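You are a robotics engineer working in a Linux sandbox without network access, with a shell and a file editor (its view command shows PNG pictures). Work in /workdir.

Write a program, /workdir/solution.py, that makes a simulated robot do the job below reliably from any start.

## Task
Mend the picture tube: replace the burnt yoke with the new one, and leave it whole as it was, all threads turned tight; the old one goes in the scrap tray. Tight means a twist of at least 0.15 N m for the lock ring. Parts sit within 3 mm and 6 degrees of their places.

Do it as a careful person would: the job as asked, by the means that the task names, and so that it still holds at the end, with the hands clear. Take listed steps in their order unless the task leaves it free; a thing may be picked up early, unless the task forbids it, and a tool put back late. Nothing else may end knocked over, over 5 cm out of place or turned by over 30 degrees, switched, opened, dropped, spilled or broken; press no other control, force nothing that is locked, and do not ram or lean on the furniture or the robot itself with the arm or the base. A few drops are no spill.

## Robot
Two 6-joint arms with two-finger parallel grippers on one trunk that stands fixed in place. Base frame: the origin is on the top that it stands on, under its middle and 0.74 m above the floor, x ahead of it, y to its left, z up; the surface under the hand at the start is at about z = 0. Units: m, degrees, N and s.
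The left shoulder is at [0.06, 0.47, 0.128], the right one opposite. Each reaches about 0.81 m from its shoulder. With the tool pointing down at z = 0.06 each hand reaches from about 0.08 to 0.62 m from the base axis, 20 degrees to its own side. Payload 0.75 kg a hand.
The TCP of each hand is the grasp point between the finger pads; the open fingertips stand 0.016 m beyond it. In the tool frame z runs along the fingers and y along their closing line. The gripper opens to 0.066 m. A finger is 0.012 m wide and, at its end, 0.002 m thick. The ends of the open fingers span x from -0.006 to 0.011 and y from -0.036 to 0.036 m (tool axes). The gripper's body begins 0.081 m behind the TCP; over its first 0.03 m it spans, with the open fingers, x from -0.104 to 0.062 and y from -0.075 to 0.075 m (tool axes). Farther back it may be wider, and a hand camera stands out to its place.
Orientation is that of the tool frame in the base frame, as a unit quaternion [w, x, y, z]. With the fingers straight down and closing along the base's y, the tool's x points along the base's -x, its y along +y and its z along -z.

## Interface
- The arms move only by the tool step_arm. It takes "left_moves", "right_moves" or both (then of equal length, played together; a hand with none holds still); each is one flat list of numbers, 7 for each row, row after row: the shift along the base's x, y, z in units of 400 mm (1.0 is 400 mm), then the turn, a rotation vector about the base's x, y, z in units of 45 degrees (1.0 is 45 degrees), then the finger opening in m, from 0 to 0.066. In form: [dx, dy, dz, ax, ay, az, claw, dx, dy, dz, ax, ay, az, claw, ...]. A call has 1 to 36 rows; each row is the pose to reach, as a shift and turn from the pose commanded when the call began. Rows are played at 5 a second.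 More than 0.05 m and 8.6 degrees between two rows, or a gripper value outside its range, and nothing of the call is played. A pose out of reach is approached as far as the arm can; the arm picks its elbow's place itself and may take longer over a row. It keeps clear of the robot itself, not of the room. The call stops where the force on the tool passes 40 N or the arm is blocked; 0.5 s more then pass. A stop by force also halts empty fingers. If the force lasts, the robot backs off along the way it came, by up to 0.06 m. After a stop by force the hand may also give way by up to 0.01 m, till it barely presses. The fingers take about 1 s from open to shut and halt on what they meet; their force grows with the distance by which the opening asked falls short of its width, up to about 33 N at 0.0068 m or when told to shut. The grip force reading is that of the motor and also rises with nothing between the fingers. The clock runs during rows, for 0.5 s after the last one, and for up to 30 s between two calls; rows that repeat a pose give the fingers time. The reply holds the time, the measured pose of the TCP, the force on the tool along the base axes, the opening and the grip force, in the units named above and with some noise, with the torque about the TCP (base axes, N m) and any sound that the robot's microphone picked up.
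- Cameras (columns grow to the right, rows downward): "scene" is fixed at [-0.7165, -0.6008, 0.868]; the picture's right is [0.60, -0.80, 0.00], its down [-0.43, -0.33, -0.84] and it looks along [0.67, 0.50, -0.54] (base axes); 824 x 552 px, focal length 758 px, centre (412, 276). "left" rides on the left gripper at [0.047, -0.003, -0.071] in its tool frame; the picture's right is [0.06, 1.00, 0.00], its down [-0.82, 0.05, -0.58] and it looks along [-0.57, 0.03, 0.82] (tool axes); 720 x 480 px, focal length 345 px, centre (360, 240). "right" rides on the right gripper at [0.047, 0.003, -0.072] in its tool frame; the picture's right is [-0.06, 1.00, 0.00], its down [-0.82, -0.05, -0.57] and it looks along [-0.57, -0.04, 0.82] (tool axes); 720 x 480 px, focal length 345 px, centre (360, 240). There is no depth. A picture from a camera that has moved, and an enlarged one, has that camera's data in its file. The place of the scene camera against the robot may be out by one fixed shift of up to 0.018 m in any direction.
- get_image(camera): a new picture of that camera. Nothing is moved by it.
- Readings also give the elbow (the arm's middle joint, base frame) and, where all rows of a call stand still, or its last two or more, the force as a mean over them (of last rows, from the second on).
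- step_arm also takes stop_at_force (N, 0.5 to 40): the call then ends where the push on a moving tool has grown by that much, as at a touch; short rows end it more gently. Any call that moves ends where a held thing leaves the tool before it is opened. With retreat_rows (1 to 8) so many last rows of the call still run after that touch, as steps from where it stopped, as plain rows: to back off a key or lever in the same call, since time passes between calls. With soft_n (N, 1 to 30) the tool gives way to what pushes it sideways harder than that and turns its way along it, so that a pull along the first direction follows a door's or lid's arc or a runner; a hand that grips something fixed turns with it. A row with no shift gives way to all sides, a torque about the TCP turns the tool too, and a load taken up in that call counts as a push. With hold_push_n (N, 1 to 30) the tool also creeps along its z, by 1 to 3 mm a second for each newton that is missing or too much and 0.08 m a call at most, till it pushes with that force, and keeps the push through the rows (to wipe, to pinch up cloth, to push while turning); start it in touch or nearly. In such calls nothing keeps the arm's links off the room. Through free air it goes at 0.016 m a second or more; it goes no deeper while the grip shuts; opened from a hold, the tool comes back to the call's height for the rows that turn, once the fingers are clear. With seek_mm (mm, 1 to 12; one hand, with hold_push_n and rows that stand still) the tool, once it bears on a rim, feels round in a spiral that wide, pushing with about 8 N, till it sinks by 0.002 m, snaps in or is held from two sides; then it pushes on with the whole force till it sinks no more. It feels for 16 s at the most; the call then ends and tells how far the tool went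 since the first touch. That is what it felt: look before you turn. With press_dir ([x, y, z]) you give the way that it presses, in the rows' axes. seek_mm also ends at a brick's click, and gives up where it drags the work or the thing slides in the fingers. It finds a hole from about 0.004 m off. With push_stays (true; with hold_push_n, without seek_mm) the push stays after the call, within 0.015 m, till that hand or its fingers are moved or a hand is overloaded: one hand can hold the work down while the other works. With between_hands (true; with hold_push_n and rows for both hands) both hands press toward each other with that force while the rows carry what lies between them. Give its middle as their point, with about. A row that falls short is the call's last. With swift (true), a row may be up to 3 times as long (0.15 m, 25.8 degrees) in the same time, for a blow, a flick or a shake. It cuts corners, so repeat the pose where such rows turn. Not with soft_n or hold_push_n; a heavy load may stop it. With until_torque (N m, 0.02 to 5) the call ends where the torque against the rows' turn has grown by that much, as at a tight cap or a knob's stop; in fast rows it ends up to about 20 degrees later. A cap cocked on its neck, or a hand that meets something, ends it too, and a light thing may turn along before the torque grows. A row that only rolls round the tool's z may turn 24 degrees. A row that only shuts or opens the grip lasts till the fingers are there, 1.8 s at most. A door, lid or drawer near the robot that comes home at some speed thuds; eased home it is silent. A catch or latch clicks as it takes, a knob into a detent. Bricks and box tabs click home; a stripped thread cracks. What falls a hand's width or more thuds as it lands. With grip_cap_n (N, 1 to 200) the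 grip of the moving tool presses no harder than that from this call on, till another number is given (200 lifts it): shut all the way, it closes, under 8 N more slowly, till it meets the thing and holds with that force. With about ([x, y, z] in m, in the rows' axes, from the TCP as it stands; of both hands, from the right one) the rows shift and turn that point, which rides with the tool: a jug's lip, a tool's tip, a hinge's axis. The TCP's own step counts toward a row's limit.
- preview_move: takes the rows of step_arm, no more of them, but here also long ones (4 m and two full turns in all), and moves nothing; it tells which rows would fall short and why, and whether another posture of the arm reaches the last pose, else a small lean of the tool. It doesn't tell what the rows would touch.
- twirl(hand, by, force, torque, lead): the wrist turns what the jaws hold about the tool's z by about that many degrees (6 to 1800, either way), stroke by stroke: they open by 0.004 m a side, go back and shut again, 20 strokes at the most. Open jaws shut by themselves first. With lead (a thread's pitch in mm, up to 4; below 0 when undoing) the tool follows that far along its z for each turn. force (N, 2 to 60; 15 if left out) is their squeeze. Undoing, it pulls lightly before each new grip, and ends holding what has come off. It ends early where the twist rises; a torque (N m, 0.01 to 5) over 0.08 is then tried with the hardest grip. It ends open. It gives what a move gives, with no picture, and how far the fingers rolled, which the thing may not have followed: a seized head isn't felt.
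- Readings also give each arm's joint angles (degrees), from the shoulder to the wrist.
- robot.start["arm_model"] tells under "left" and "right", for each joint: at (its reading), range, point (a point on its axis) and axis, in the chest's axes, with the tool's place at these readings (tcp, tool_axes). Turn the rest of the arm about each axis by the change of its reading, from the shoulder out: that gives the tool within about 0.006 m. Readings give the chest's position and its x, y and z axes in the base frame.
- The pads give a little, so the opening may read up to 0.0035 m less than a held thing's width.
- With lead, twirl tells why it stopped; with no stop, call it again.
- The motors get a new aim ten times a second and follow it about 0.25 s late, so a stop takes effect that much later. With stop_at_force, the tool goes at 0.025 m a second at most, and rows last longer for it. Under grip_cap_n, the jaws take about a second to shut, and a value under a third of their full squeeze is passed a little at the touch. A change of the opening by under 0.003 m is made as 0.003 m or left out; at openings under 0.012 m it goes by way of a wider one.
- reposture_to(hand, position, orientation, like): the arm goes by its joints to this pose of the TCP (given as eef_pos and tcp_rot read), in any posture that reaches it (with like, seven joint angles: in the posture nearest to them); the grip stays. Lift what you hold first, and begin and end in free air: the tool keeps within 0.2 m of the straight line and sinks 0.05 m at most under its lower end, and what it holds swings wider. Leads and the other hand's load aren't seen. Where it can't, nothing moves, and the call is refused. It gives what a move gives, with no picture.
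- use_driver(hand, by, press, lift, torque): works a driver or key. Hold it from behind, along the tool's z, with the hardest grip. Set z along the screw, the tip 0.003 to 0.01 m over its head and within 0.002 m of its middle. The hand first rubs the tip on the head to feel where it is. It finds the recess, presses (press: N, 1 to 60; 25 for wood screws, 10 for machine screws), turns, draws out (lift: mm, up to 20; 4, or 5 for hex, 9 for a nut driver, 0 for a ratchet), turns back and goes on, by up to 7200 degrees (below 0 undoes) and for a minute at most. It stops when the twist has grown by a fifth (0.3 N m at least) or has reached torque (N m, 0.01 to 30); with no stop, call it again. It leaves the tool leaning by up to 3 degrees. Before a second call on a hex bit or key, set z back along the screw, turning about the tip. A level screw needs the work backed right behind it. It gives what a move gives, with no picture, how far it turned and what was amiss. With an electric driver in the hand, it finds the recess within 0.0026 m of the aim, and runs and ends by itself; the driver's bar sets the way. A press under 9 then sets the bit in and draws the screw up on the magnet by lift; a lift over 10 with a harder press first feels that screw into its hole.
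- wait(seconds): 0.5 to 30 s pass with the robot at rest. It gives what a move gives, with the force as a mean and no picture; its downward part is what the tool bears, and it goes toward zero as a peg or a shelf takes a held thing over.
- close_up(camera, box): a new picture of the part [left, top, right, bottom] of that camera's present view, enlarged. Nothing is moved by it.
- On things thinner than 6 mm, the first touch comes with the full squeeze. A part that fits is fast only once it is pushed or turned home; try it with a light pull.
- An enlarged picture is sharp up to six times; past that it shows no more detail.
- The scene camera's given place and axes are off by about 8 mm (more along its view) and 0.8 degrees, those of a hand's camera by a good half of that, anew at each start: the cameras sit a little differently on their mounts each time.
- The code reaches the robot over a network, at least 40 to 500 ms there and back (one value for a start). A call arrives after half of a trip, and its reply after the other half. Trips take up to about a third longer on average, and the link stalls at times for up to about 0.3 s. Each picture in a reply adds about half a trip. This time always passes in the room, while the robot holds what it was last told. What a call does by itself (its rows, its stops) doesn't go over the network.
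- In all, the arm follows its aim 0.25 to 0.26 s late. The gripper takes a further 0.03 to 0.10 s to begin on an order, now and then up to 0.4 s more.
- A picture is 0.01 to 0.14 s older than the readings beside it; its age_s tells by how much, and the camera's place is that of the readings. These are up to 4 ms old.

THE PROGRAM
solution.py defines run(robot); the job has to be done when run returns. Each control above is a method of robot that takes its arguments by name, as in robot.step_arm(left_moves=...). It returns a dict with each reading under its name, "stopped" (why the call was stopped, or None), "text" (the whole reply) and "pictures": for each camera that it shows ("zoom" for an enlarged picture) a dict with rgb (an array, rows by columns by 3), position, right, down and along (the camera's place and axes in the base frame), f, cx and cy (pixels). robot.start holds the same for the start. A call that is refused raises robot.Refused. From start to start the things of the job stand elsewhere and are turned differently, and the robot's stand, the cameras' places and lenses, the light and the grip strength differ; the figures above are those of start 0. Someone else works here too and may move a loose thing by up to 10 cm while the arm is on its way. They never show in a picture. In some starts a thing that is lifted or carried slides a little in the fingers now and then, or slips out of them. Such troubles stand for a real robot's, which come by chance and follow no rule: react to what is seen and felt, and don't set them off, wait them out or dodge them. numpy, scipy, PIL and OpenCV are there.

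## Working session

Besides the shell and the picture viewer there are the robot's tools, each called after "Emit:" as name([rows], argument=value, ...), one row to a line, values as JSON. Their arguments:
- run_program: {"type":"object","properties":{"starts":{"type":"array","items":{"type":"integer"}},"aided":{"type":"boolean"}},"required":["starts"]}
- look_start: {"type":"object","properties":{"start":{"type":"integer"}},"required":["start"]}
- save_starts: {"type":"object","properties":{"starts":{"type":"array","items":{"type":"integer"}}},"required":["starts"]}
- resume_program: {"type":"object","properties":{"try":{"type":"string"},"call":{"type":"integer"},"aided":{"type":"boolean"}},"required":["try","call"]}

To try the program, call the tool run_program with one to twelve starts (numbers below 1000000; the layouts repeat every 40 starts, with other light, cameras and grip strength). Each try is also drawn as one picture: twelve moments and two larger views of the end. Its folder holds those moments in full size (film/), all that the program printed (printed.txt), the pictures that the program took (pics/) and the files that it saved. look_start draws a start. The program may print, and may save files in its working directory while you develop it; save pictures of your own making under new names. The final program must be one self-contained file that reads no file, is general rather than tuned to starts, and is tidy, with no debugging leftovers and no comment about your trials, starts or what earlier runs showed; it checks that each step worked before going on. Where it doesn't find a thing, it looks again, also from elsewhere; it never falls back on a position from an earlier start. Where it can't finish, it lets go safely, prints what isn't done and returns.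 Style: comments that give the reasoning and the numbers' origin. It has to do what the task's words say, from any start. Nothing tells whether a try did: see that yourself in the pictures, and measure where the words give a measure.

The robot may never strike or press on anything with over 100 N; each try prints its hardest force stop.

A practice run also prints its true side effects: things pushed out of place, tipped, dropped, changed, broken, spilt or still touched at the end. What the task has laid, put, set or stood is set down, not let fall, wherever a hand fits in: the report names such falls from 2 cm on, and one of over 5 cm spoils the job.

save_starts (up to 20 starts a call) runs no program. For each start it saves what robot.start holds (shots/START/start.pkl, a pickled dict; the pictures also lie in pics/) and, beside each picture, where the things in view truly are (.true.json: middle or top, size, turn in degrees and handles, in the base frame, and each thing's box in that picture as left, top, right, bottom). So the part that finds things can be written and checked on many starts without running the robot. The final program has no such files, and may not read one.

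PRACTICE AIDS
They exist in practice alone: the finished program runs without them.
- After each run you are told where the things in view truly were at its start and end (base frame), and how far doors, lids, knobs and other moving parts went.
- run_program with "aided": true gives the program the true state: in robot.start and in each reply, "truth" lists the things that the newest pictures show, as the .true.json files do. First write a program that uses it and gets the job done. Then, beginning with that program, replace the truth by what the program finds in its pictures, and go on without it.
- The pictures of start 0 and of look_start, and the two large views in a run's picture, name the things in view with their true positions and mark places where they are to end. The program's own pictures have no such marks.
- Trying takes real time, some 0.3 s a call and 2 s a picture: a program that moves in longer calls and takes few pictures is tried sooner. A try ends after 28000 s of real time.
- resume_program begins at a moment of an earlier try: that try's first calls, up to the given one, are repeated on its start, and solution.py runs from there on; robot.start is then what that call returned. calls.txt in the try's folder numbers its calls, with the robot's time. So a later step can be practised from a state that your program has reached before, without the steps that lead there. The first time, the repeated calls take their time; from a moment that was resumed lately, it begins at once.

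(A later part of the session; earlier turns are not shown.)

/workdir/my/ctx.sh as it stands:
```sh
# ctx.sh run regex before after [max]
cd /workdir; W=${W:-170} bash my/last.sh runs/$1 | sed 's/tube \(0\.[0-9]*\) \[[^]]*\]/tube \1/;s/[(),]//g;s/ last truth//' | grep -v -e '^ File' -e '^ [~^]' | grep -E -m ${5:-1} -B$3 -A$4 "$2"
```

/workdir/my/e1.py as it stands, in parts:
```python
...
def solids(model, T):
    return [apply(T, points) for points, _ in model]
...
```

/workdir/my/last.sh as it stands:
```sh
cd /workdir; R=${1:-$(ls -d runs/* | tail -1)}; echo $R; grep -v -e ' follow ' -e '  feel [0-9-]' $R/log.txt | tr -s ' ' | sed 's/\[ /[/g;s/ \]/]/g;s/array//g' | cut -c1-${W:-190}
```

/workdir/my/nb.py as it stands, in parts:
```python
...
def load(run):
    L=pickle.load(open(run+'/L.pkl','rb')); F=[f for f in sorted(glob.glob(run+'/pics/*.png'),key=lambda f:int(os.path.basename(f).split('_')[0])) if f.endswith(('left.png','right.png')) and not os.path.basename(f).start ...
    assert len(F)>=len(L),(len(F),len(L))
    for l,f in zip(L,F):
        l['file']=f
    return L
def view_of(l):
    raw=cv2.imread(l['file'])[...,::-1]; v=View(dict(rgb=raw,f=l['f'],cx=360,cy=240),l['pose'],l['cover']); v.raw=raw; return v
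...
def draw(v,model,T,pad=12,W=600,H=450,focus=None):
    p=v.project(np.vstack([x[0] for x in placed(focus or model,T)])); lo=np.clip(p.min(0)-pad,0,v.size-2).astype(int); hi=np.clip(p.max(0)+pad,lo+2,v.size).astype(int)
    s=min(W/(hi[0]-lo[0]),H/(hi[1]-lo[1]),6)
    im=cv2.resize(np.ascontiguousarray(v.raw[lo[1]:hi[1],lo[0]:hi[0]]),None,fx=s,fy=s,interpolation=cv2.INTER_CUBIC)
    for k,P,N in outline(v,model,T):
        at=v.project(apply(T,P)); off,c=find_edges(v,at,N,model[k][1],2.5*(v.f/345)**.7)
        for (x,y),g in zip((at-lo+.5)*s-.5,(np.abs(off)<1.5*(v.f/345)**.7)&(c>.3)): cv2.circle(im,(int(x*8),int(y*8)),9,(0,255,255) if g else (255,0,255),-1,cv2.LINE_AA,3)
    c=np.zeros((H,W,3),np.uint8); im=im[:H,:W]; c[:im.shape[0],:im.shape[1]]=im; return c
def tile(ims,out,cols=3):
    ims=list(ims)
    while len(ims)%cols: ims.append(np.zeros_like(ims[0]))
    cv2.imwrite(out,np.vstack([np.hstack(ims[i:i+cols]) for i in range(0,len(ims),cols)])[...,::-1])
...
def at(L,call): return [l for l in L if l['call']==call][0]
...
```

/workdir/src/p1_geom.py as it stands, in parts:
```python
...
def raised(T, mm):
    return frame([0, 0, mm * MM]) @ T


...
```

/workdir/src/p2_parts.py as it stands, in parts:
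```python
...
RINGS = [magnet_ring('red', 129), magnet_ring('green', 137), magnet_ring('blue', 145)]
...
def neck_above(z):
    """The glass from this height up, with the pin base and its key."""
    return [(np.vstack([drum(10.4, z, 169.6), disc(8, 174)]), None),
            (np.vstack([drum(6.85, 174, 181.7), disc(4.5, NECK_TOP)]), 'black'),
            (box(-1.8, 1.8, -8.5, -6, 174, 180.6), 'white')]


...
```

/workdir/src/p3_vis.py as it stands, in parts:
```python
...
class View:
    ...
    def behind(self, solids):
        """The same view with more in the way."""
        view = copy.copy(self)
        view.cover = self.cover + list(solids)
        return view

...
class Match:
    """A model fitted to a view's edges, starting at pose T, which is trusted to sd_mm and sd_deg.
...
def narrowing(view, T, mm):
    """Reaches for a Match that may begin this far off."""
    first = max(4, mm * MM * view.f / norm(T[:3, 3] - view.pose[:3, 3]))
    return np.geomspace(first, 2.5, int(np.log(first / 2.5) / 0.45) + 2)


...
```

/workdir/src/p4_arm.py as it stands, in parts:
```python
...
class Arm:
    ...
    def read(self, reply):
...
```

```bash
cd /workdir; for s in 4 5 6 7 8 11 12 15 17 18 22 3; do echo "== $s"; grep -E 'DROP|REST|!!!|GIVE|CRASH' runs/022_start$s/log.txt | grep -v '!!! dropped' | sed 's/^\[[0-9]*\] //' | tr -d '(),' | awk '/^DROP/{d=$0;next} /^REST/{sub(/REST [a-z]+ [a-z]+/,"->"); print d,$0; d=""; next} {print}'; done
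```

```text
== 4
DROP neck board dist 87 foot 158 -> [0.052 -0.303 0.012] -86.0 180 'dist 237'
DROP lock ring dist 103 foot 116 -> [0.182 -0.194 0.016] -6.0 0 'dist 99'
DROP blue ring dist 112 foot 118 -> [0.122 -0.212 0.019] -9.0 90 'dist 125'
DROP green ring dist 80 foot 153 -> [0.257 -0.287 0.004] 8.0 0 'dist 211'
DROP red ring dist 87 foot 122 -> [0.19 -0.936 -0.721] 136.0 90 'dist 840'
DROP burnt yoke dist 93 foot 103 -> [0.145 0.029 0.025] 156.0 102 'dist 127'
DROP new yoke dist 51 foot 207 -> [0.081 -0.229 0.027] -23.0 11 'dist 159'
== 5
DROP neck board dist 111 foot 176 -> [0.263 -0.519 0.012] 152.0 0 'dist 426'
DROP lock ring dist 119 foot 116 -> [0.23 -0.326 0.006] 67.0 180 'dist 230'
DROP blue ring dist 53 foot 212 -> [0.17 -0.101 0.17] -94.0 23 'dist 4'
!!! the blue ring is not to be seen on the neck
!!! the blue ring is not to be seen on the neck
!!! the blue ring is not to be seen on the neck
!!! the blue ring is not to be seen on the neck
!!! the blue ring is not to be seen on the neck
!!! the blue ring is not to be seen on the neck
DROP new yoke dist 87 foot 102 -> [0.165 -0.231 0.025] -45.0 102 'dist 129'
== 6
DROP neck board dist 96 foot 117 -> [-0.36 -0.899 -0.728] 169.0 180 'dist 960'
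DROP lock ring dist 25 foot 213 -> [0.17 -0.1 0.163] 38.0 0 'dist 3'
!!! the lock ring slipped out of the fingers
DROP lock ring dist 120 foot 111 -> [0.08 -0.258 0.006] -118.0 180 'dist 184'
DROP blue ring dist 71 foot 185 -> [0.252 -0.304 0.004] -50.0 0 'dist 222'
DROP green ring dist 76 foot 102 -> [-0.045 -0.75 -0.736] -126.0 180 'dist 687'
DROP red ring dist 39 foot 211 -> [0.01 0.175 0.019] -72.0 90 'dist 316'
DROP burnt yoke dist 53 foot 204 -> [0.169 -0.1 0.107] -62.0 0 'dist 3'
DROP burnt yoke dist 119 foot 60 -> [0.153 0.139 0.022] -36.0 0 'dist 237'
DROP new yoke dist 60 foot 199 -> [0.03 -0.339 0.022] 152.0 0 'dist 279'
!!! a move was refused it found no way there; nothing moved
== 7
DROP neck board dist 67 foot 197 -> [0.097 -0.327 0.012] 172.0 0 'dist 239'
DROP lock ring dist 39 foot 209 -> [0.371 -0.054 0.006] 44.0 0 'dist 214'
DROP blue ring dist 62 foot 206 -> [0.343 -0.136 0.004] -58.0 0 'dist 186'
DROP green ring dist 62 foot 170 -> [0.116 -0.306 0.012] 16.0 27 'dist 215'
DROP red ring dist 53 foot 191 -> [0.134 -0.221 0.004] -2.0 180 'dist 128'
DROP burnt yoke dist 85 foot 123 -> [0.228 0.365 0.022] -6.0 0 'dist 466'
!!! the new yoke slipped out of the fingers
 -> [0.219 -0.356 0.022] -122.0 0 'dist 266'
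DROP new yoke dist 119 foot 175 -> [0.121 -0.23 0.027] -7.0 10 'dist 139'
== 8
DROP neck board dist 74 foot 206 -> [-0.006 -0.259 0.012] -1.0 0 'dist 241'
DROP lock ring dist 45 foot 224 -> [0.17 -0.1 0.163] 26.0 0 'dist 18'
DROP lock ring dist 97 foot 121 -> [0.125 -0.274 0.006] -139.0 0 'dist 174'
DROP blue ring dist 38 foot 197 -> [0.304 -0.173 0.004] -110.0 0 'dist 135'
DROP green ring dist 116 foot 197 -> [0.418 -0.308 0.016] -154.0 135 'dist 305'
DROP red ring dist 72 foot 196 -> [0.17 -0.1 0.133] -84.0 0 'dist 18'
!!! the red ring is not to be seen on the neck
!!! the red ring is not to be seen on the neck
!!! the red ring is not to be seen on the neck
DROP new yoke dist 67 foot 154 -> [0.175 -0.284 0.022] -18.0 0 'dist 173'
!!! the new yoke is not where it was
== 11
DROP neck board dist 100 foot 89 -> [0.228 -0.426 0.012] -13.0 0 'dist 331'
DROP lock ring dist 84 foot 117 -> [-1.944 1.02 -0.722] 140.0 90 'dist 2392'
DROP blue ring dist 74 foot 147 -> [0.348 -0.288 0.005] 62.0 177 'dist 259'
!!! the right arm was stopped stopped in row 6 right hand: the held thing left the tool; the commanded pose is now the measured one
DROP green ring dist 49 foot 215 -> [0.17 -0.1 0.141] -90.0 0 'dist 1'
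!!! the green ring is not to be seen on the neck
!!! the green ring is not to be seen on the neck
!!! the green ring is not to be seen on the neck
!!! the green ring is not to be seen on the neck
DROP new yoke dist 99 foot 78 -> [0.149 -0.305 0.022] 13.0 0 'dist 206'
DROP new yoke dist 118 foot 56 -> [0.149 -0.305 0.022] 13.0 0 'dist 206'
== 12
DROP neck board dist 38 foot 222 -> [0.17 -0.1 0.187] -99.0 0 'dist 12'
DROP neck board dist 54 foot 222 -> [0.207 -0.308 0.012] 163.0 0 'dist 200'
GIVE UP Traceback most recent call last:
    job.take_from_tubearmpart; pose=job.free_spotarmjob.arms if part is BURNT_YOKE and job.worker is job.arms[0] else [arm]; DROP[0]=.025.13; job.hoverarmpose
GIVE UP Traceback most recent call last:
== 15
DROP neck board dist 92 foot 188 -> [-0.063 0.338 0.012] -37.0 180 'dist 389'
!!! the lock ring sticks on the neck
DROP lock ring dist 26 foot 223 -> [0.13 0.0 0.163] -144.0 0 'dist 1'
!!! the lock ring slipped out of the fingers
DROP lock ring dist 33 foot 224 -> [0.277 0.128 0.006] -58.0 0 'dist 195'
!!! the fingers missed the blue ring
DROP blue ring dist 65 foot 219 -> [0.13 0.0 0.149] 103.0 0 'dist 0'
DROP blue ring dist 83 foot 162 -> [0.147 0.346 0.004] 144.0 180 'dist 347'
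DROP green ring dist 71 foot 202 -> [0.151 0.137 0.019] 121.0 90 'dist 139'
DROP new yoke dist 63 foot 208 -> [0.228 0.231 0.08] -47.0 1 'dist 252'
== 17
DROP neck board dist 81 foot 177 -> [0.477 -0.585 0.012] -145.0 0 'dist 572'
GIVE UP Traceback most recent call last:
    job.take_from_tubearmpart; pose=job.free_spotarmjob.arms if part is BURNT_YOKE and job.worker is job.arms[0] else [arm]; DROP[0]=.025.13; job.hoverarmpose
GIVE UP Traceback most recent call last:
== 18
DROP neck board dist 39 foot 219 -> [0.17 -0.1 0.187] -90.0 0 'dist 4'
DROP neck board dist 88 foot 145 -> [0.167 -0.379 0.012] 170.0 180 'dist 277'
DROP lock ring dist 111 foot 114 -> [0.126 -0.261 0.006] 15.0 180 'dist 166'
DROP blue ring dist 106 foot 118 -> [0.229 -0.237 0.004] -11.0 0 'dist 146'
DROP green ring dist 80 foot 136 -> [0.036 -0.342 0.004] -73.0 0 'dist 277'
GIVE UP Traceback most recent call last:
    job.take_from_tubearmpart; pose=job.free_spotarmjob.arms if part is BURNT_YOKE and job.worker is job.arms[0] else [arm]; DROP[0]=.025.13; job.hoverarmpose
GIVE UP Traceback most recent call last:
== 22
DROP neck board dist 43 foot 223 -> [0.176 0.366 0.012] 1.0 0 'dist 370'
DROP lock ring dist 75 foot 162 -> [0.131 0.0 0.202] 146.0 1 'dist 5'
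!!! the fingers missed the lock ring
!!! the fingers missed the lock ring
!!! the fingers missed the lock ring
!!! the fingers missed the lock ring
!!! the fingers missed the lock ring
!!! the fingers missed the lock ring
!!! the fingers missed the lock ring
DROP new yoke dist 101 foot 88 -> [0.273 0.251 0.022] -129.0 0 'dist 288'
!!! the new yoke is not where it was
== 3
DROP neck board dist 87 foot 181 -> [0.08 -0.293 0.017] 16.0 46 'dist 212'
DROP lock ring dist 80 foot 133 -> [0.169 -0.1 0.201] 28.0 1 'dist 16'
!!! the fingers missed the lock ring
!!! the fingers missed the lock ring
!!! the fingers missed the lock ring
!!! the fingers missed the lock ring
!!! the fingers missed the lock ring
!!! the fingers missed the lock ring
!!! the fingers missed the lock ring
DROP new yoke dist 88 foot 158 -> [0.159 -0.234 0.022] -56.0 0 'dist 129'
!!! the new yoke is not where it was
```

```bash
cd /workdir && W=200 bash my/ctx.sh 022_start12 'GIVE UP' 4 0; W=200 bash my/ctx.sh 022_start17 'GIVE UP' 3 0;  W=200 bash my/ctx.sh 022_start18 'GIVE UP' 3 0; echo; bash my/ctx.sh 022_start8 'red ring is not to be seen' 9 0; echo; bash my/ctx.sh 022_start11 'arm was stopped' 6 2; bash my/ctx.sh 022_start11 'green ring is not to be seen' 5 0; echo; bash my/ctx.sh 022_start15 'sticks on the neck' 8 0;  bash my/ctx.sh 022_start15 'missed the blue' 6 0; echo; bash my/ctx.sh 022_start6 'was refused' 6 0
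```

```text
[128] stroke [-0.9 -0.2 160.7 0.1 0.1 118.1] F [0.3 0.6 -3.1] M [0.12 -0.06 0.]
[129] pull 3 [-0.1 0. 2.7 -0. 0. 0.8] F [-0.8 0.3 -3.3] w 33.8
[132] feel ends 0.2 [-0.5 0. -0.1 0. -0.1] F [1. 0.7 -4.]
[132] spot [320.0 -256.0 4.58 304.0 -276.0 4.51 124.0 -280.0 4.5 328.0 -284.0 4.57 308.0 -304.0 4.51 32.0 -124.0 4.55 300.0 -328.0 4.51 332.0 -312.0
[132] GIVE UP Traceback most recent call last:
[111] pull 3 [0.1 0.6 2.8 -0.1 -0.1 0.4] F [0.4 1.5 -4.] w 33.8
[114] feel ends -0.2 [0.6 0.5 -0. 0.1 -0.] F [-0.1 1.2 -3.9]
[114] spot [188.0 -328.0 4.52 188.0 -272.0 4.56 188.0 -300.0 4.56 228.0 -380.0 4.55 32.0 -108.0 4.52 248.0 -396.0 4.55 36.0 -136.0 4.52 212.0 -356.0
[114] GIVE UP Traceback most recent call last:
[188] * gripped red ring [173.4 -102.1 130.1] -91.2 w 35.7 | [0.171 -0.1] 0.129 -91.0 0
[194] feel ends 0.3 [-0.7 0.5 0. 0. -0.1] F [0.7 0.9 -3.2]
[194] spot [44.0 -252.0 4.51 32.0 -116.0 4.53 36.0 -144.0 4.51 260.0 -388.0 4.54 280.0 -404.0 4.54 40.0 -172.0 4.51 256.0 -416.0 4.5 40.0 -220.0 4
[194] GIVE UP Traceback most recent call last:

[198] spot [32.0 -128.0 1.61 280.0 -312.0 0.03]
[198] DROP red ring dist 72 foot 196
[199] !!! dropped
[204] REST red ring [0.17 -0.1 0.133] -84.0 0 'dist 18'
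[208] grip red ring cost 0.01 rank 0 heading 88
[210] tube 0.90 [-0.1 -0.1 -0.4 -0. -0.1 0.]
[210] top red ring None
[212] tube 0.88 [0.1 -0. 0.1 -0.1 0.1 -0.]
[212] top red ring None
[212] !!! the red ring is not to be seen on the neck

[149] tube 0.90 [-0.3 0.5 0. -0.1 -0.2 0.1]
[149] top green ring '0.85' [15 0 38] [0.1 0.3 0.1 -0.  0.  0.9]
[149] grip green ring cost 0.01 rank 0 heading 91
[157] settle 5 [0.6 -0.1 0.6 -0.3 0.1 0.3]
[158] * gripped green ring [169.3 -100. 137.1] -89.1 w 35.9 | [0.17 -0.1] 0.137 -90.0 0
[160] >> step_arm stopped in row 6 right hand: the held thing left the tool; the commanded pose is now the measured one | 
[160] !!! the right arm was stopped stopped in row 6 right hand: the held thing left the tool; the commanded pose is now the measured one
[162] feel ends 21.1 [-0. 0.1 -0.3 0.2 -0.] F [-0.6 -1.5 13.7]
[166] grip green ring cost 0.01 rank 0 heading 90
[188] grip green ring cost 0.01 rank 0 heading 90
[190] tube 0.88 [-0. 0.1 -0.1 -0.1 -0.2 -0.1]
[190] top green ring None
[192] tube 0.91 [0.2 0. -0.1 -0. 0. 0.]
[192] top green ring None
[192] !!! the green ring is not to be seen on the neck

[76] grip lock ring cost 0.00 rank 0 heading -75
[78] tube 0.83 [0.1 0.3 -0. 0.1 0.1 -0.1]
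[78] top lock ring '0.98' [59] [-0.1 -0.  -0.2 -0.  -0.  0.1]
[83] settle 2 [-0.2 -0.5 -1.3 -0. -0. -0.2]
[84] * gripped lock ring [129.7 -0.1 152.5] 90.0 w 33.6 | [0.13 0.0] 0.153 90.0 0
[87] stroke [-0.1 -0.7 154.5 -0.1 -0.1 -60.6] F [1.9 -7.4 -0.3] M [0. -0.05 -0.05]
[88] pull 3 [-0.2 0.9 3.1 -0. -0.1 0.3] F [2.4 -2.4 -4.8] w 21.3
[89] feel ends 38.1 [-0.4 0.3 -1.4 -0.2 -0.] F [-3.7 11.4 -14.1]
[89] !!! the lock ring sticks on the neck
[200] REST lock ring [0.277 0.128 0.006] -58.0 0 'dist 195'
[204] grip blue ring cost 0.01 rank 0 heading -90
[206] tube 0.82 [0.4 -0.2 0. 0.1 0.1 0.]
[206] top blue ring '0.95' [21 14 46] [-0.3 0.7 0.3 -0.  0.  -0.2]
[206] grip blue ring cost 0.01 rank 0 heading -90
[213] settle 5 [0.8 -0.1 0.3 0.1 -0. -0.]
[214] !!! the fingers missed the blue ring

[293] DROP new yoke dist 60 foot 199
[294] !!! dropped
[300] REST new yoke [0.03 -0.339 0.022] 152.0 0 'dist 279'
[304] grip new yoke cost 4.60 rank 0 heading 62
[306] loose new yoke '0.95' [36 0 28 59 50 60] [3.7 1.6 -0.4 0.1 -0.3 0.3]
[307] settle 1 [0.4 0.1 -2.4 -0. 0. -0.3]
[309] !!! a move was refused it found no way there; nothing moved
```

```bash
cd /workdir && grep -E '^\[(18[0-8])\]' runs/022_start18/log.txt | tr -s ' ' | cut -c1-170; echo; grep -E '^\[(15[89]|16[0-4])\]' runs/022_start11/log.txt | tr -s ' ' | cut -c1-170; echo; grep -E '^\[(21[2-8])\]' runs/022_start15/log.txt | tr -s ' '| cut -c1-170; sed -n '213,216p' runs/022_start15/calls.txt | cut -c1-250; echo; for s in 6 7 15; do grep -E -B5 'slipped out' runs/022_start$s/log.txt | tr -s ' ' | cut -c1-150; done
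cat > my/i3.py <<'EOF'
exec(open('/workdir/my/nb.py').read())
ims=[]
for r,c,part in (('8',210,RINGS[0]),('8',212,RINGS[0]),('11',190,RINGS[1]),('11',192,RINGS[1]),('11',149,RINGS[1]),('5',None,RINGS[2])):
    L=load('runs/022_start'+r); l=at(L,c) if c else [l for l in L if l['tag']=='near blue ring'][0]; v=view_of(l); T=raised(l['tube'],part.seat)
    v=v.behind(solids(neck_above(part.seat+part.height+2),l['tube'])); m=Match(v,part.model,T,(4,4,2),(.7,.7,10),narrowing(v,T,4)); print(r,c,m.share,m.hits,m.tried)
    ims.append(draw(v,part.model,m.pose,pad=40))
tile(ims,'my/a.png',3)
EOF
python3 my/i3.py
```

```text
[180] follow 14 [ 1 -1 1 1 -1 1] miss [ 0.56 0.67 0.01 -0.13 0.05 0.4 ] lag [-0.06 -1.57 0. 0.11 -0.21 -0.02] F [-2. 4.1 3.7]
[182] follow 22 [ 1 1 -1 -1 1 -1] miss [-0.47 0.41 0.07 0.02 -0.17 -0.25] lag [ 0.25 0.05 -0.91 0.02 0.36 -0.15] F [ 1.1 -3.4 -4.1]
[183] grip red ring cost 0.01 rank 0 heading 90
[184] follow 25 [-1 -1 1 0 -1 1] miss [-0.26 -0.93 -0.16 0.04 0.11 -0.16] lag [ 0.01 -1.2 0.01 0.05 -0.18 0.2 ] F [3.1 8.2 2.6]
[185] tube 0.87 [93 0 0 0 0 77 0 0 24 20 0 0 0 0 0 0 29 15] [-0.1 -0. -0.1 0.1 0.1 0. ]
[185] top red ring ('0.87', array([15, 0, 38]), array([ 0.2, 0. , 0.3, 0. , 0. , -1. ]))
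[185] grip red ring cost 0.01 rank 0 heading 89
[186] follow 2 [-1 1 -1 0 1 1] miss [-0.1 -0.28 -0.11 0.05 -0.06 -0.3 ] lag [-0.14 0.27 -0.87 0.08 0.26 0.11] F [-1. -6.3 -2.9]
[187] follow 7 [-1 1 1 0 -1 -1] miss [ 0.1 -0.3 0.2 -0.12 -0.15 0.16] lag [-0.19 0.11 -0.08 0.13 -0.12 -0.28] F [0. 0.5 3.3]
[187] settle 0 [-0.4 -0.4 1. 0.2 -0.2 -0. ]
[188] * gripped red ring [ 173.4 -102.1 130.1] -91.2 w 35.7 | last truth [0.171, -0.1] 0.129 -91.0 0

[158] * gripped green ring [ 169.3 -100. 137.1] -89.1 w 35.9 | last truth [0.17, -0.1] 0.137 -90.0 0
[159] follow 4 [ 0 -1 -1 0 1 0] miss [-0.01 -0.29 -0.23 0.08 0.21 -0.03] lag [-0.07 -1.85 -0.55 0.09 0.12 -0.36] F [ 0.3 1.5 -4.4]
[159] feel 58.9->50.1 [-0.2 0.1 0.3 -0. 0. ] F [ 0.3 1.5 -4.4]
[160] >> step_arm stopped in row 6 (right hand): the held thing left the tool; the commanded pose is now the measured one | 
[160] !!! the right arm was stopped (stopped in row 6 (right hand): the held thing left the tool; the commanded pose is now the measured one)
[162] follow 3 [ 0 1 1 0 -1 0] miss [-0.03 0.42 0.61 0.07 -0.67 -0.04] lag [-0. -0.07 -0. -0. -0.53 0. ] F [-0.6 -1.5 13.7]
[162] feel 21.1->21.1 [-0. 0.1 -0.3 0.2 -0. ] F [-0.6 -1.5 13.7]
[162] feel ends 21.1 [-0. 0.1 -0.3 0.2 -0. ] F [-0.6 -1.5 13.7]

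[212] follow 2 [ 1 0 1 -1 0 1] miss [ 0.16 -0.03 -0.11 -0.08 0.13 0.15] lag [ 0.07 -2.46 0.09 -0.02 -0.25 0.12] F [ 1.3 -11.5 1.3]
[213] follow 2 [ 1 0 -1 -1 1 1] miss [-0.08 0.12 -0.24 -0.03 0.22 -0.09] lag [ 0.15 -2.49 -0.75 -0.06 -0.08 0.2 ] F [ 0.3 -0.6 -2.2]
[213] settle 5 [ 0.8 -0.1 0.3 0.1 -0. -0. ]
[214] !!! the fingers missed the blue ring
[218] follow 12 [ 0 1 -1 0 1 0] miss [-0.07 -0.27 0.3 0.12 0.02 -0.33] lag [ 0.07 -0.1 -0.89 -0.11 0.04 0.16] F [-2.6 13.4 -8. ]
213 531.3 s step_arm
214 533.6 s step_arm
215 535.5 s wait
216 536.8 s step_arm

[134] follow 2 [-1 1 1 1 -1 1] miss [-0.13 0.08 0.04 0.07 -0.01 -0.2 ] lag [ 0.08 -0.19 0. 0.04 -0.23 0.09] F [1.1 0.6 3.4]
[134] settle 0 [ 0.6 -0.3 -0.8 -0.1 0.1 0.1]
[135] * gripped lock ring [169.5 -97. 161.1] -144.0 w 33.7 | last truth [0.17, -0.1] 0.157 -32.0 0
[136] follow 2 [ 0 0 -1 0 1 0] miss [-0.02 -0.28 0.09 0.01 -0.17 0.14] lag [ 0.03 -0.13 -0.62 0.25 0.08 -0.21] F [-1.7 -7.1 -4.8]
[137] >> step_arm stopped in row 7 (right hand): the held thing left the tool; the commanded pose is now the measured one | 
[137] !!! the lock ring slipped out of the fingers
[227] follow 5 [ 1 1 1 -1 -1 1] miss [-0.01 0.39 -0.11 -0.15 -0.07 -0.07] lag [ 0.17 0.12 0.03 0.03 -0.03 0.12] F [1.4 1. 4.8]
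[228] loose new yoke ('0.77', array([45, 0, 29, 49, 41, 60]), array([-0.2, -0.6, 0.2, 0.2, 0.4, 0.1]))
[228] settle 0 [ 0.4 -0.7 -0.7 -0.2 0.1 0.2]
[229] * gripped new yoke [ 216.1 -351.4 0.6] -121.0 w 41.0 | last truth [0.221, -0.355] 0.0 -122.0 0
[230] >> step_arm stopped in row 6 (right hand): the held thing left the tool; the commanded pose is now the measured one | 
[230] !!! the new yoke slipped out of the fingers
[157] follow 2 [ 0 1 1 0 -1 -1] miss [-0.1 0.07 -0.13 0.05 0.22 -0.02] lag [ 0.01 -0.29 0.19 -0.05 -0.39 0.03] F [ 0.4 -2.1 3.2]
[157] settle 0 [0.6 0.3 0.1 0.1 0.1 0.1]
[158] * gripped lock ring [129.2 0.5 161.4] 35.2 w 33.9 | last truth [0.13, 0.0] 0.157 155.0 0
[159] follow 2 [ 0 0 -1 0 1 0] miss [ 0. -0. -0.28 0. 0.29 -0. ] lag [-0.01 -0.36 -0.64 0.02 0.22 -0.02] F [-1.3 9.2 -4.6]
[161] >> step_arm stopped in row 7 (left hand): the held thing left the tool; the commanded pose is now the measured one | 
[161] !!! the lock ring slipped out of the fingers
8 210 0.3 [ 0  0 18] [19  0 41]
8 212 0.22972972972972974 [ 0  0 17] [19 16 39]
11 190 0.0 [0 0 0] [20  0 42]
11 192 0.012987012987012988 [0 0 1] [21 17 39]
11 149 0.8387096774193549 [14  0 38] [20  0 42]
5 None 0.3472222222222222 [ 6  0 19] [16 13 43]
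```

View /workdir/my/a.png

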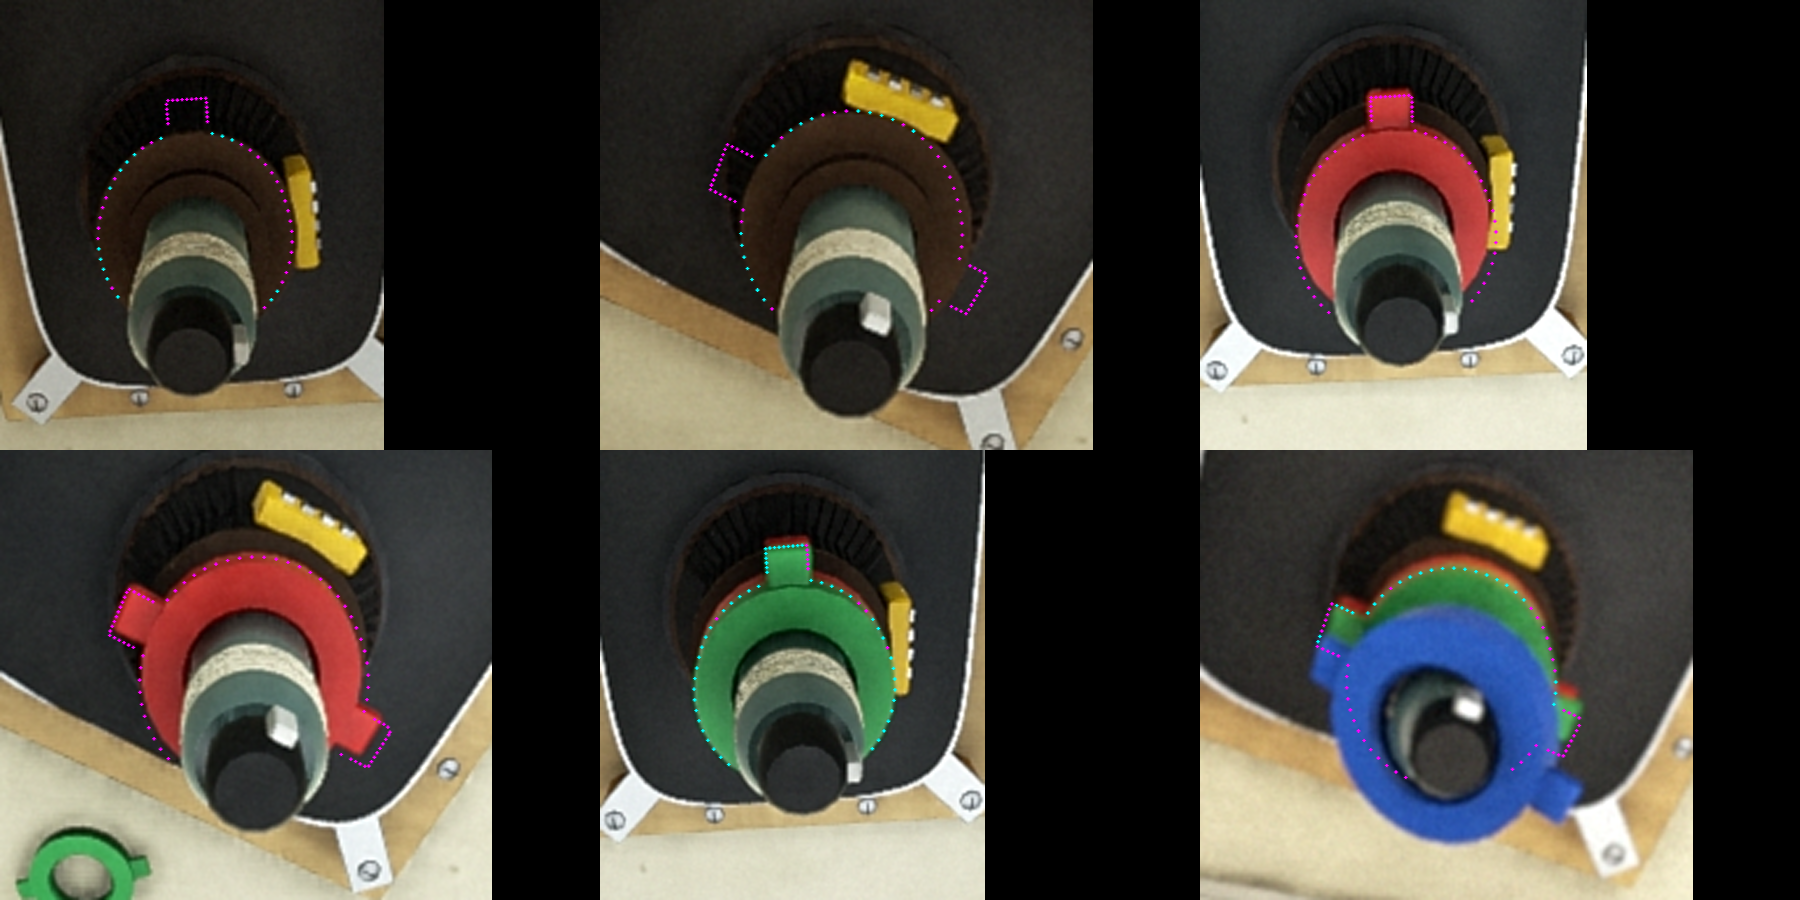

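```bash
cd /workdir && bash my/ctx.sh 022_start3 'missed the lock' 8 0; bash my/ctx.sh 022_start22 'missed the lock' 5 0
cat > my/i4.py <<'EOF'
exec(open('/workdir/my/nb.py').read())
ims=[]
for r in '4 5 6 7 8 11 12 15 17 18 22 3'.split():
    L=load('runs/022_start'+r); last=None
    for l in L:
        if l['tag'].startswith('near') and l['tag']!=last:
            v=view_of(l); im=cv2.resize(np.ascontiguousarray(v.raw[20:300,190:530]),(238,196),interpolation=cv2.INTER_AREA); cv2.putText(im,f'{r}:{l["call"]} {l["tag"][5:10]}',(3,14),0,.5,(255,0,255),1); ims.append(im)
        last=l['tag']
print(len(ims)); tile(ims,'my/a.png',8)
EOF
python3 my/i4.py
```

```text
[119] spot [256.0 -288.0 0.09]
[119] DROP lock ring dist 80 foot 133
[120] !!! dropped
[125] REST lock ring [0.169 -0.1 0.201] 28.0 1 'dist 16'
[129] grip lock ring cost 0.00 rank 0 heading 74
[131] tube 0.93 [-0.4 0.5 -0.4 -0.1 -0. 0.2]
[131] top lock ring '0.82' [42] [-1.2 -3.6 0.2 0.  0.  21.2]
[136] settle 1 [-0. -0. 0.7 -0. 0. -0.]
[137] !!! the fingers missed the lock ring
[132] REST lock ring [0.131 0.0 0.202] 146.0 1 'dist 5'
[134] grip lock ring cost 0.00 rank 0 heading -75
[136] tube 0.83 [-0.1 -0.3 0.4 0. 0.1 0.2]
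[136] top lock ring '0.80' [41] [-1.2 3.4 0.1 -0.  0.  -3.5]
[146] settle 5 [-0. 0.2 -0.1 0. -0.1 0.3]
[147] !!! the fingers missed the lock ring
54
```

View /workdir/my/a.png

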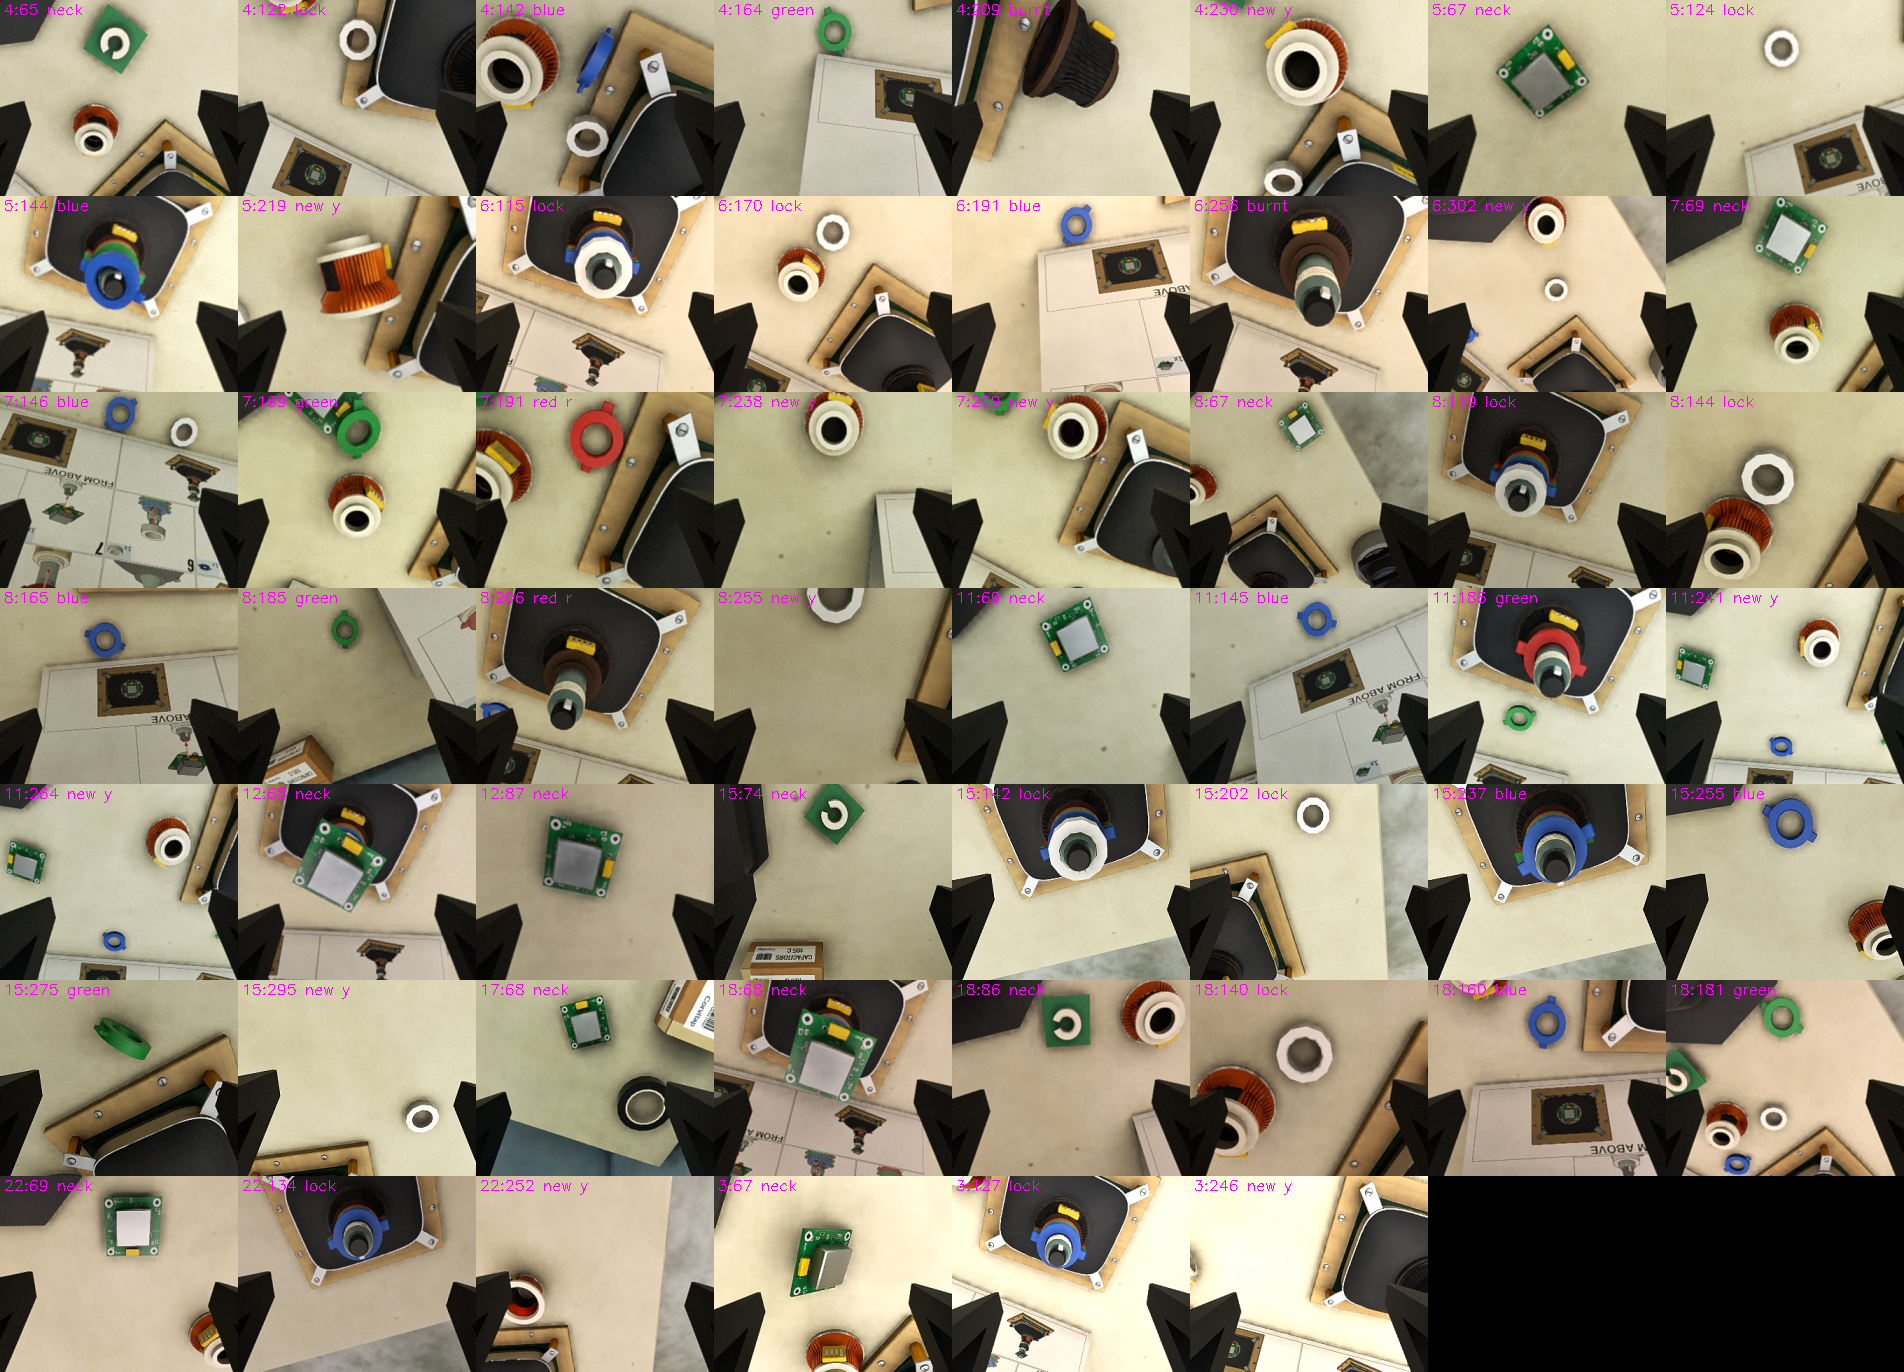

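```bash
cd /workdir && grep -h '  load ' runs/021_*/log.txt | awk '{k=$3" "$4; n[k]++; s=$5+0; if(!(k in m)||s<m[k])m[k]=s; if(s<0.6)lo[k]++; if($0~/SLID/)sl[k]++; t[k]+=s} END{for(k in n) printf "%s n=%d mean %.2f min %.2f low %d slid %d\n",k,n[k],t[k]/n[k],m[k],lo[k],sl[k]}'; grep  'SLID' runs/021_*/log.txt | tr -s ' ' | cut -c9-150 | head -20; grep -h ' load ' runs/022*/log.txt | tr -s ' ' | head -14; grep -h 'gripped.*yoke' runs/022*/log.txt | awk '{print $4,$5,$(NF-8),$(NF-7)}' | sort | uniq -c | sort -rn | head; grep -h -E 'calibrate' runs/022*/log.txt | awk '{print $NF}' | sort | uniq -c | tail -3
```

```text
burnt yoke n=15 mean 0.91 min 0.81 low 0 slid 1
red ring n=15 mean 0.92 min 0.87 low 0 slid 1
lock ring n=17 mean 0.93 min 0.73 low 0 slid 1
neck board n=18 mean 0.86 min 0.72 low 0 slid 0
blue ring n=19 mean 0.91 min 0.82 low 0 slid 0
new yoke n=6 mean 0.74 min 0.70 low 0 slid 1
green ring n=19 mean 0.91 min 0.84 low 0 slid 1
_start1/log.txt:[264] load new yoke 0.73 [40 26 33 32 51] [44 40 63 44 60] [-2.3 0.6 0.1 -0.1 -0.5 -5.5] SLID
_start22/log.txt:[206] load red ring 0.98 [32 19 47] [32 19 49] [ 0.1 -0.1 -0.1 1.7 -0.3 0.9] SLID
_start24/log.txt:[204] load green ring 0.99 [31 16 42] [31 17 42] [ 0.2 -0.1 -0.2 1. 1. 1.5] SLID
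_start24/log.txt:[266] load burnt yoke 0.97 [38 37 52 0] [41 37 53 0] [-0.6 -0.8 -1.6 -0.7 0.7 6.7] SLID
_start24/log.txt:[473] load lock ring 0.98 [44] [45] [ 0.4 -0.2 -0.2 0.6 -3.1 7.4] SLID
[232] load new yoke 0.68 [37 0 28 32 36 42] [41 0 38 57 60 60] [-0.3 -0.1 -0.3 0.3 0.2 0.1] 
[255] load new yoke 0.87 [39 0 28 43 59 53] [47 0 30 59 60 60] [-0.2 0.1 -0.1 -0.3 -0.1 0.1] 
[286] load new yoke 0.73 [42 0 28 48 42 42] [49 0 30 70 67 60] [-0.2 -0.2 -0. -0.3 0.3 0.1] 
[243] load new yoke 0.82 [43 0 29 48 63 42] [49 0 30 70 65 60] [0.1 0.2 0.4 0.4 0.2 0. ] 
[237] load new yoke 0.83 [43 0 22 41 52 43] [45 0 22 56 60 60] [-0.1 0.2 0.1 0.1 0.1 -0. ] 
[221] load new yoke 0.82 [43 0 30 57 49 42] [48 0 30 66 64 60] [ 0.1 -0.1 0.1 0.3 -0.3 -0. ] 
[210] load new yoke 0.69 [34 0 37 31 35 41] [44 0 38 57 60 60] [-0.2 0.6 -4.6 1. 0.6 -0.7] SLID
[293] load new yoke 0.78 [38 0 29 53 45 44] [50 0 30 66 63 60] [ 0.3 -0.2 0.1 -0. 0. 0.2] 
[250] load new yoke 0.72 [40 0 29 45 38 42] [49 0 30 66 63 60] [-0.1 -0.4 0.1 0.2 0.4 -0.1] 
[246] load new yoke 0.71 [38 0 33 33 38 42] [45 0 38 56 60 60] [-0.3 0. 0.2 0.2 0.2 -0. ] 
      3 new yoke 41.1 |
      3 new yoke 41.0 |
      2 new yoke 41.2 |
      2 burnt yoke 41.1 |
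      1 new yoke 42.2 |
      1 new yoke 42.1 |
      1 new yoke 40.9 |
      1 burnt yoke 41.8 |
      1 burnt yoke 41.2 |
      1 0.50
      1 0.51
      1 0.52
```

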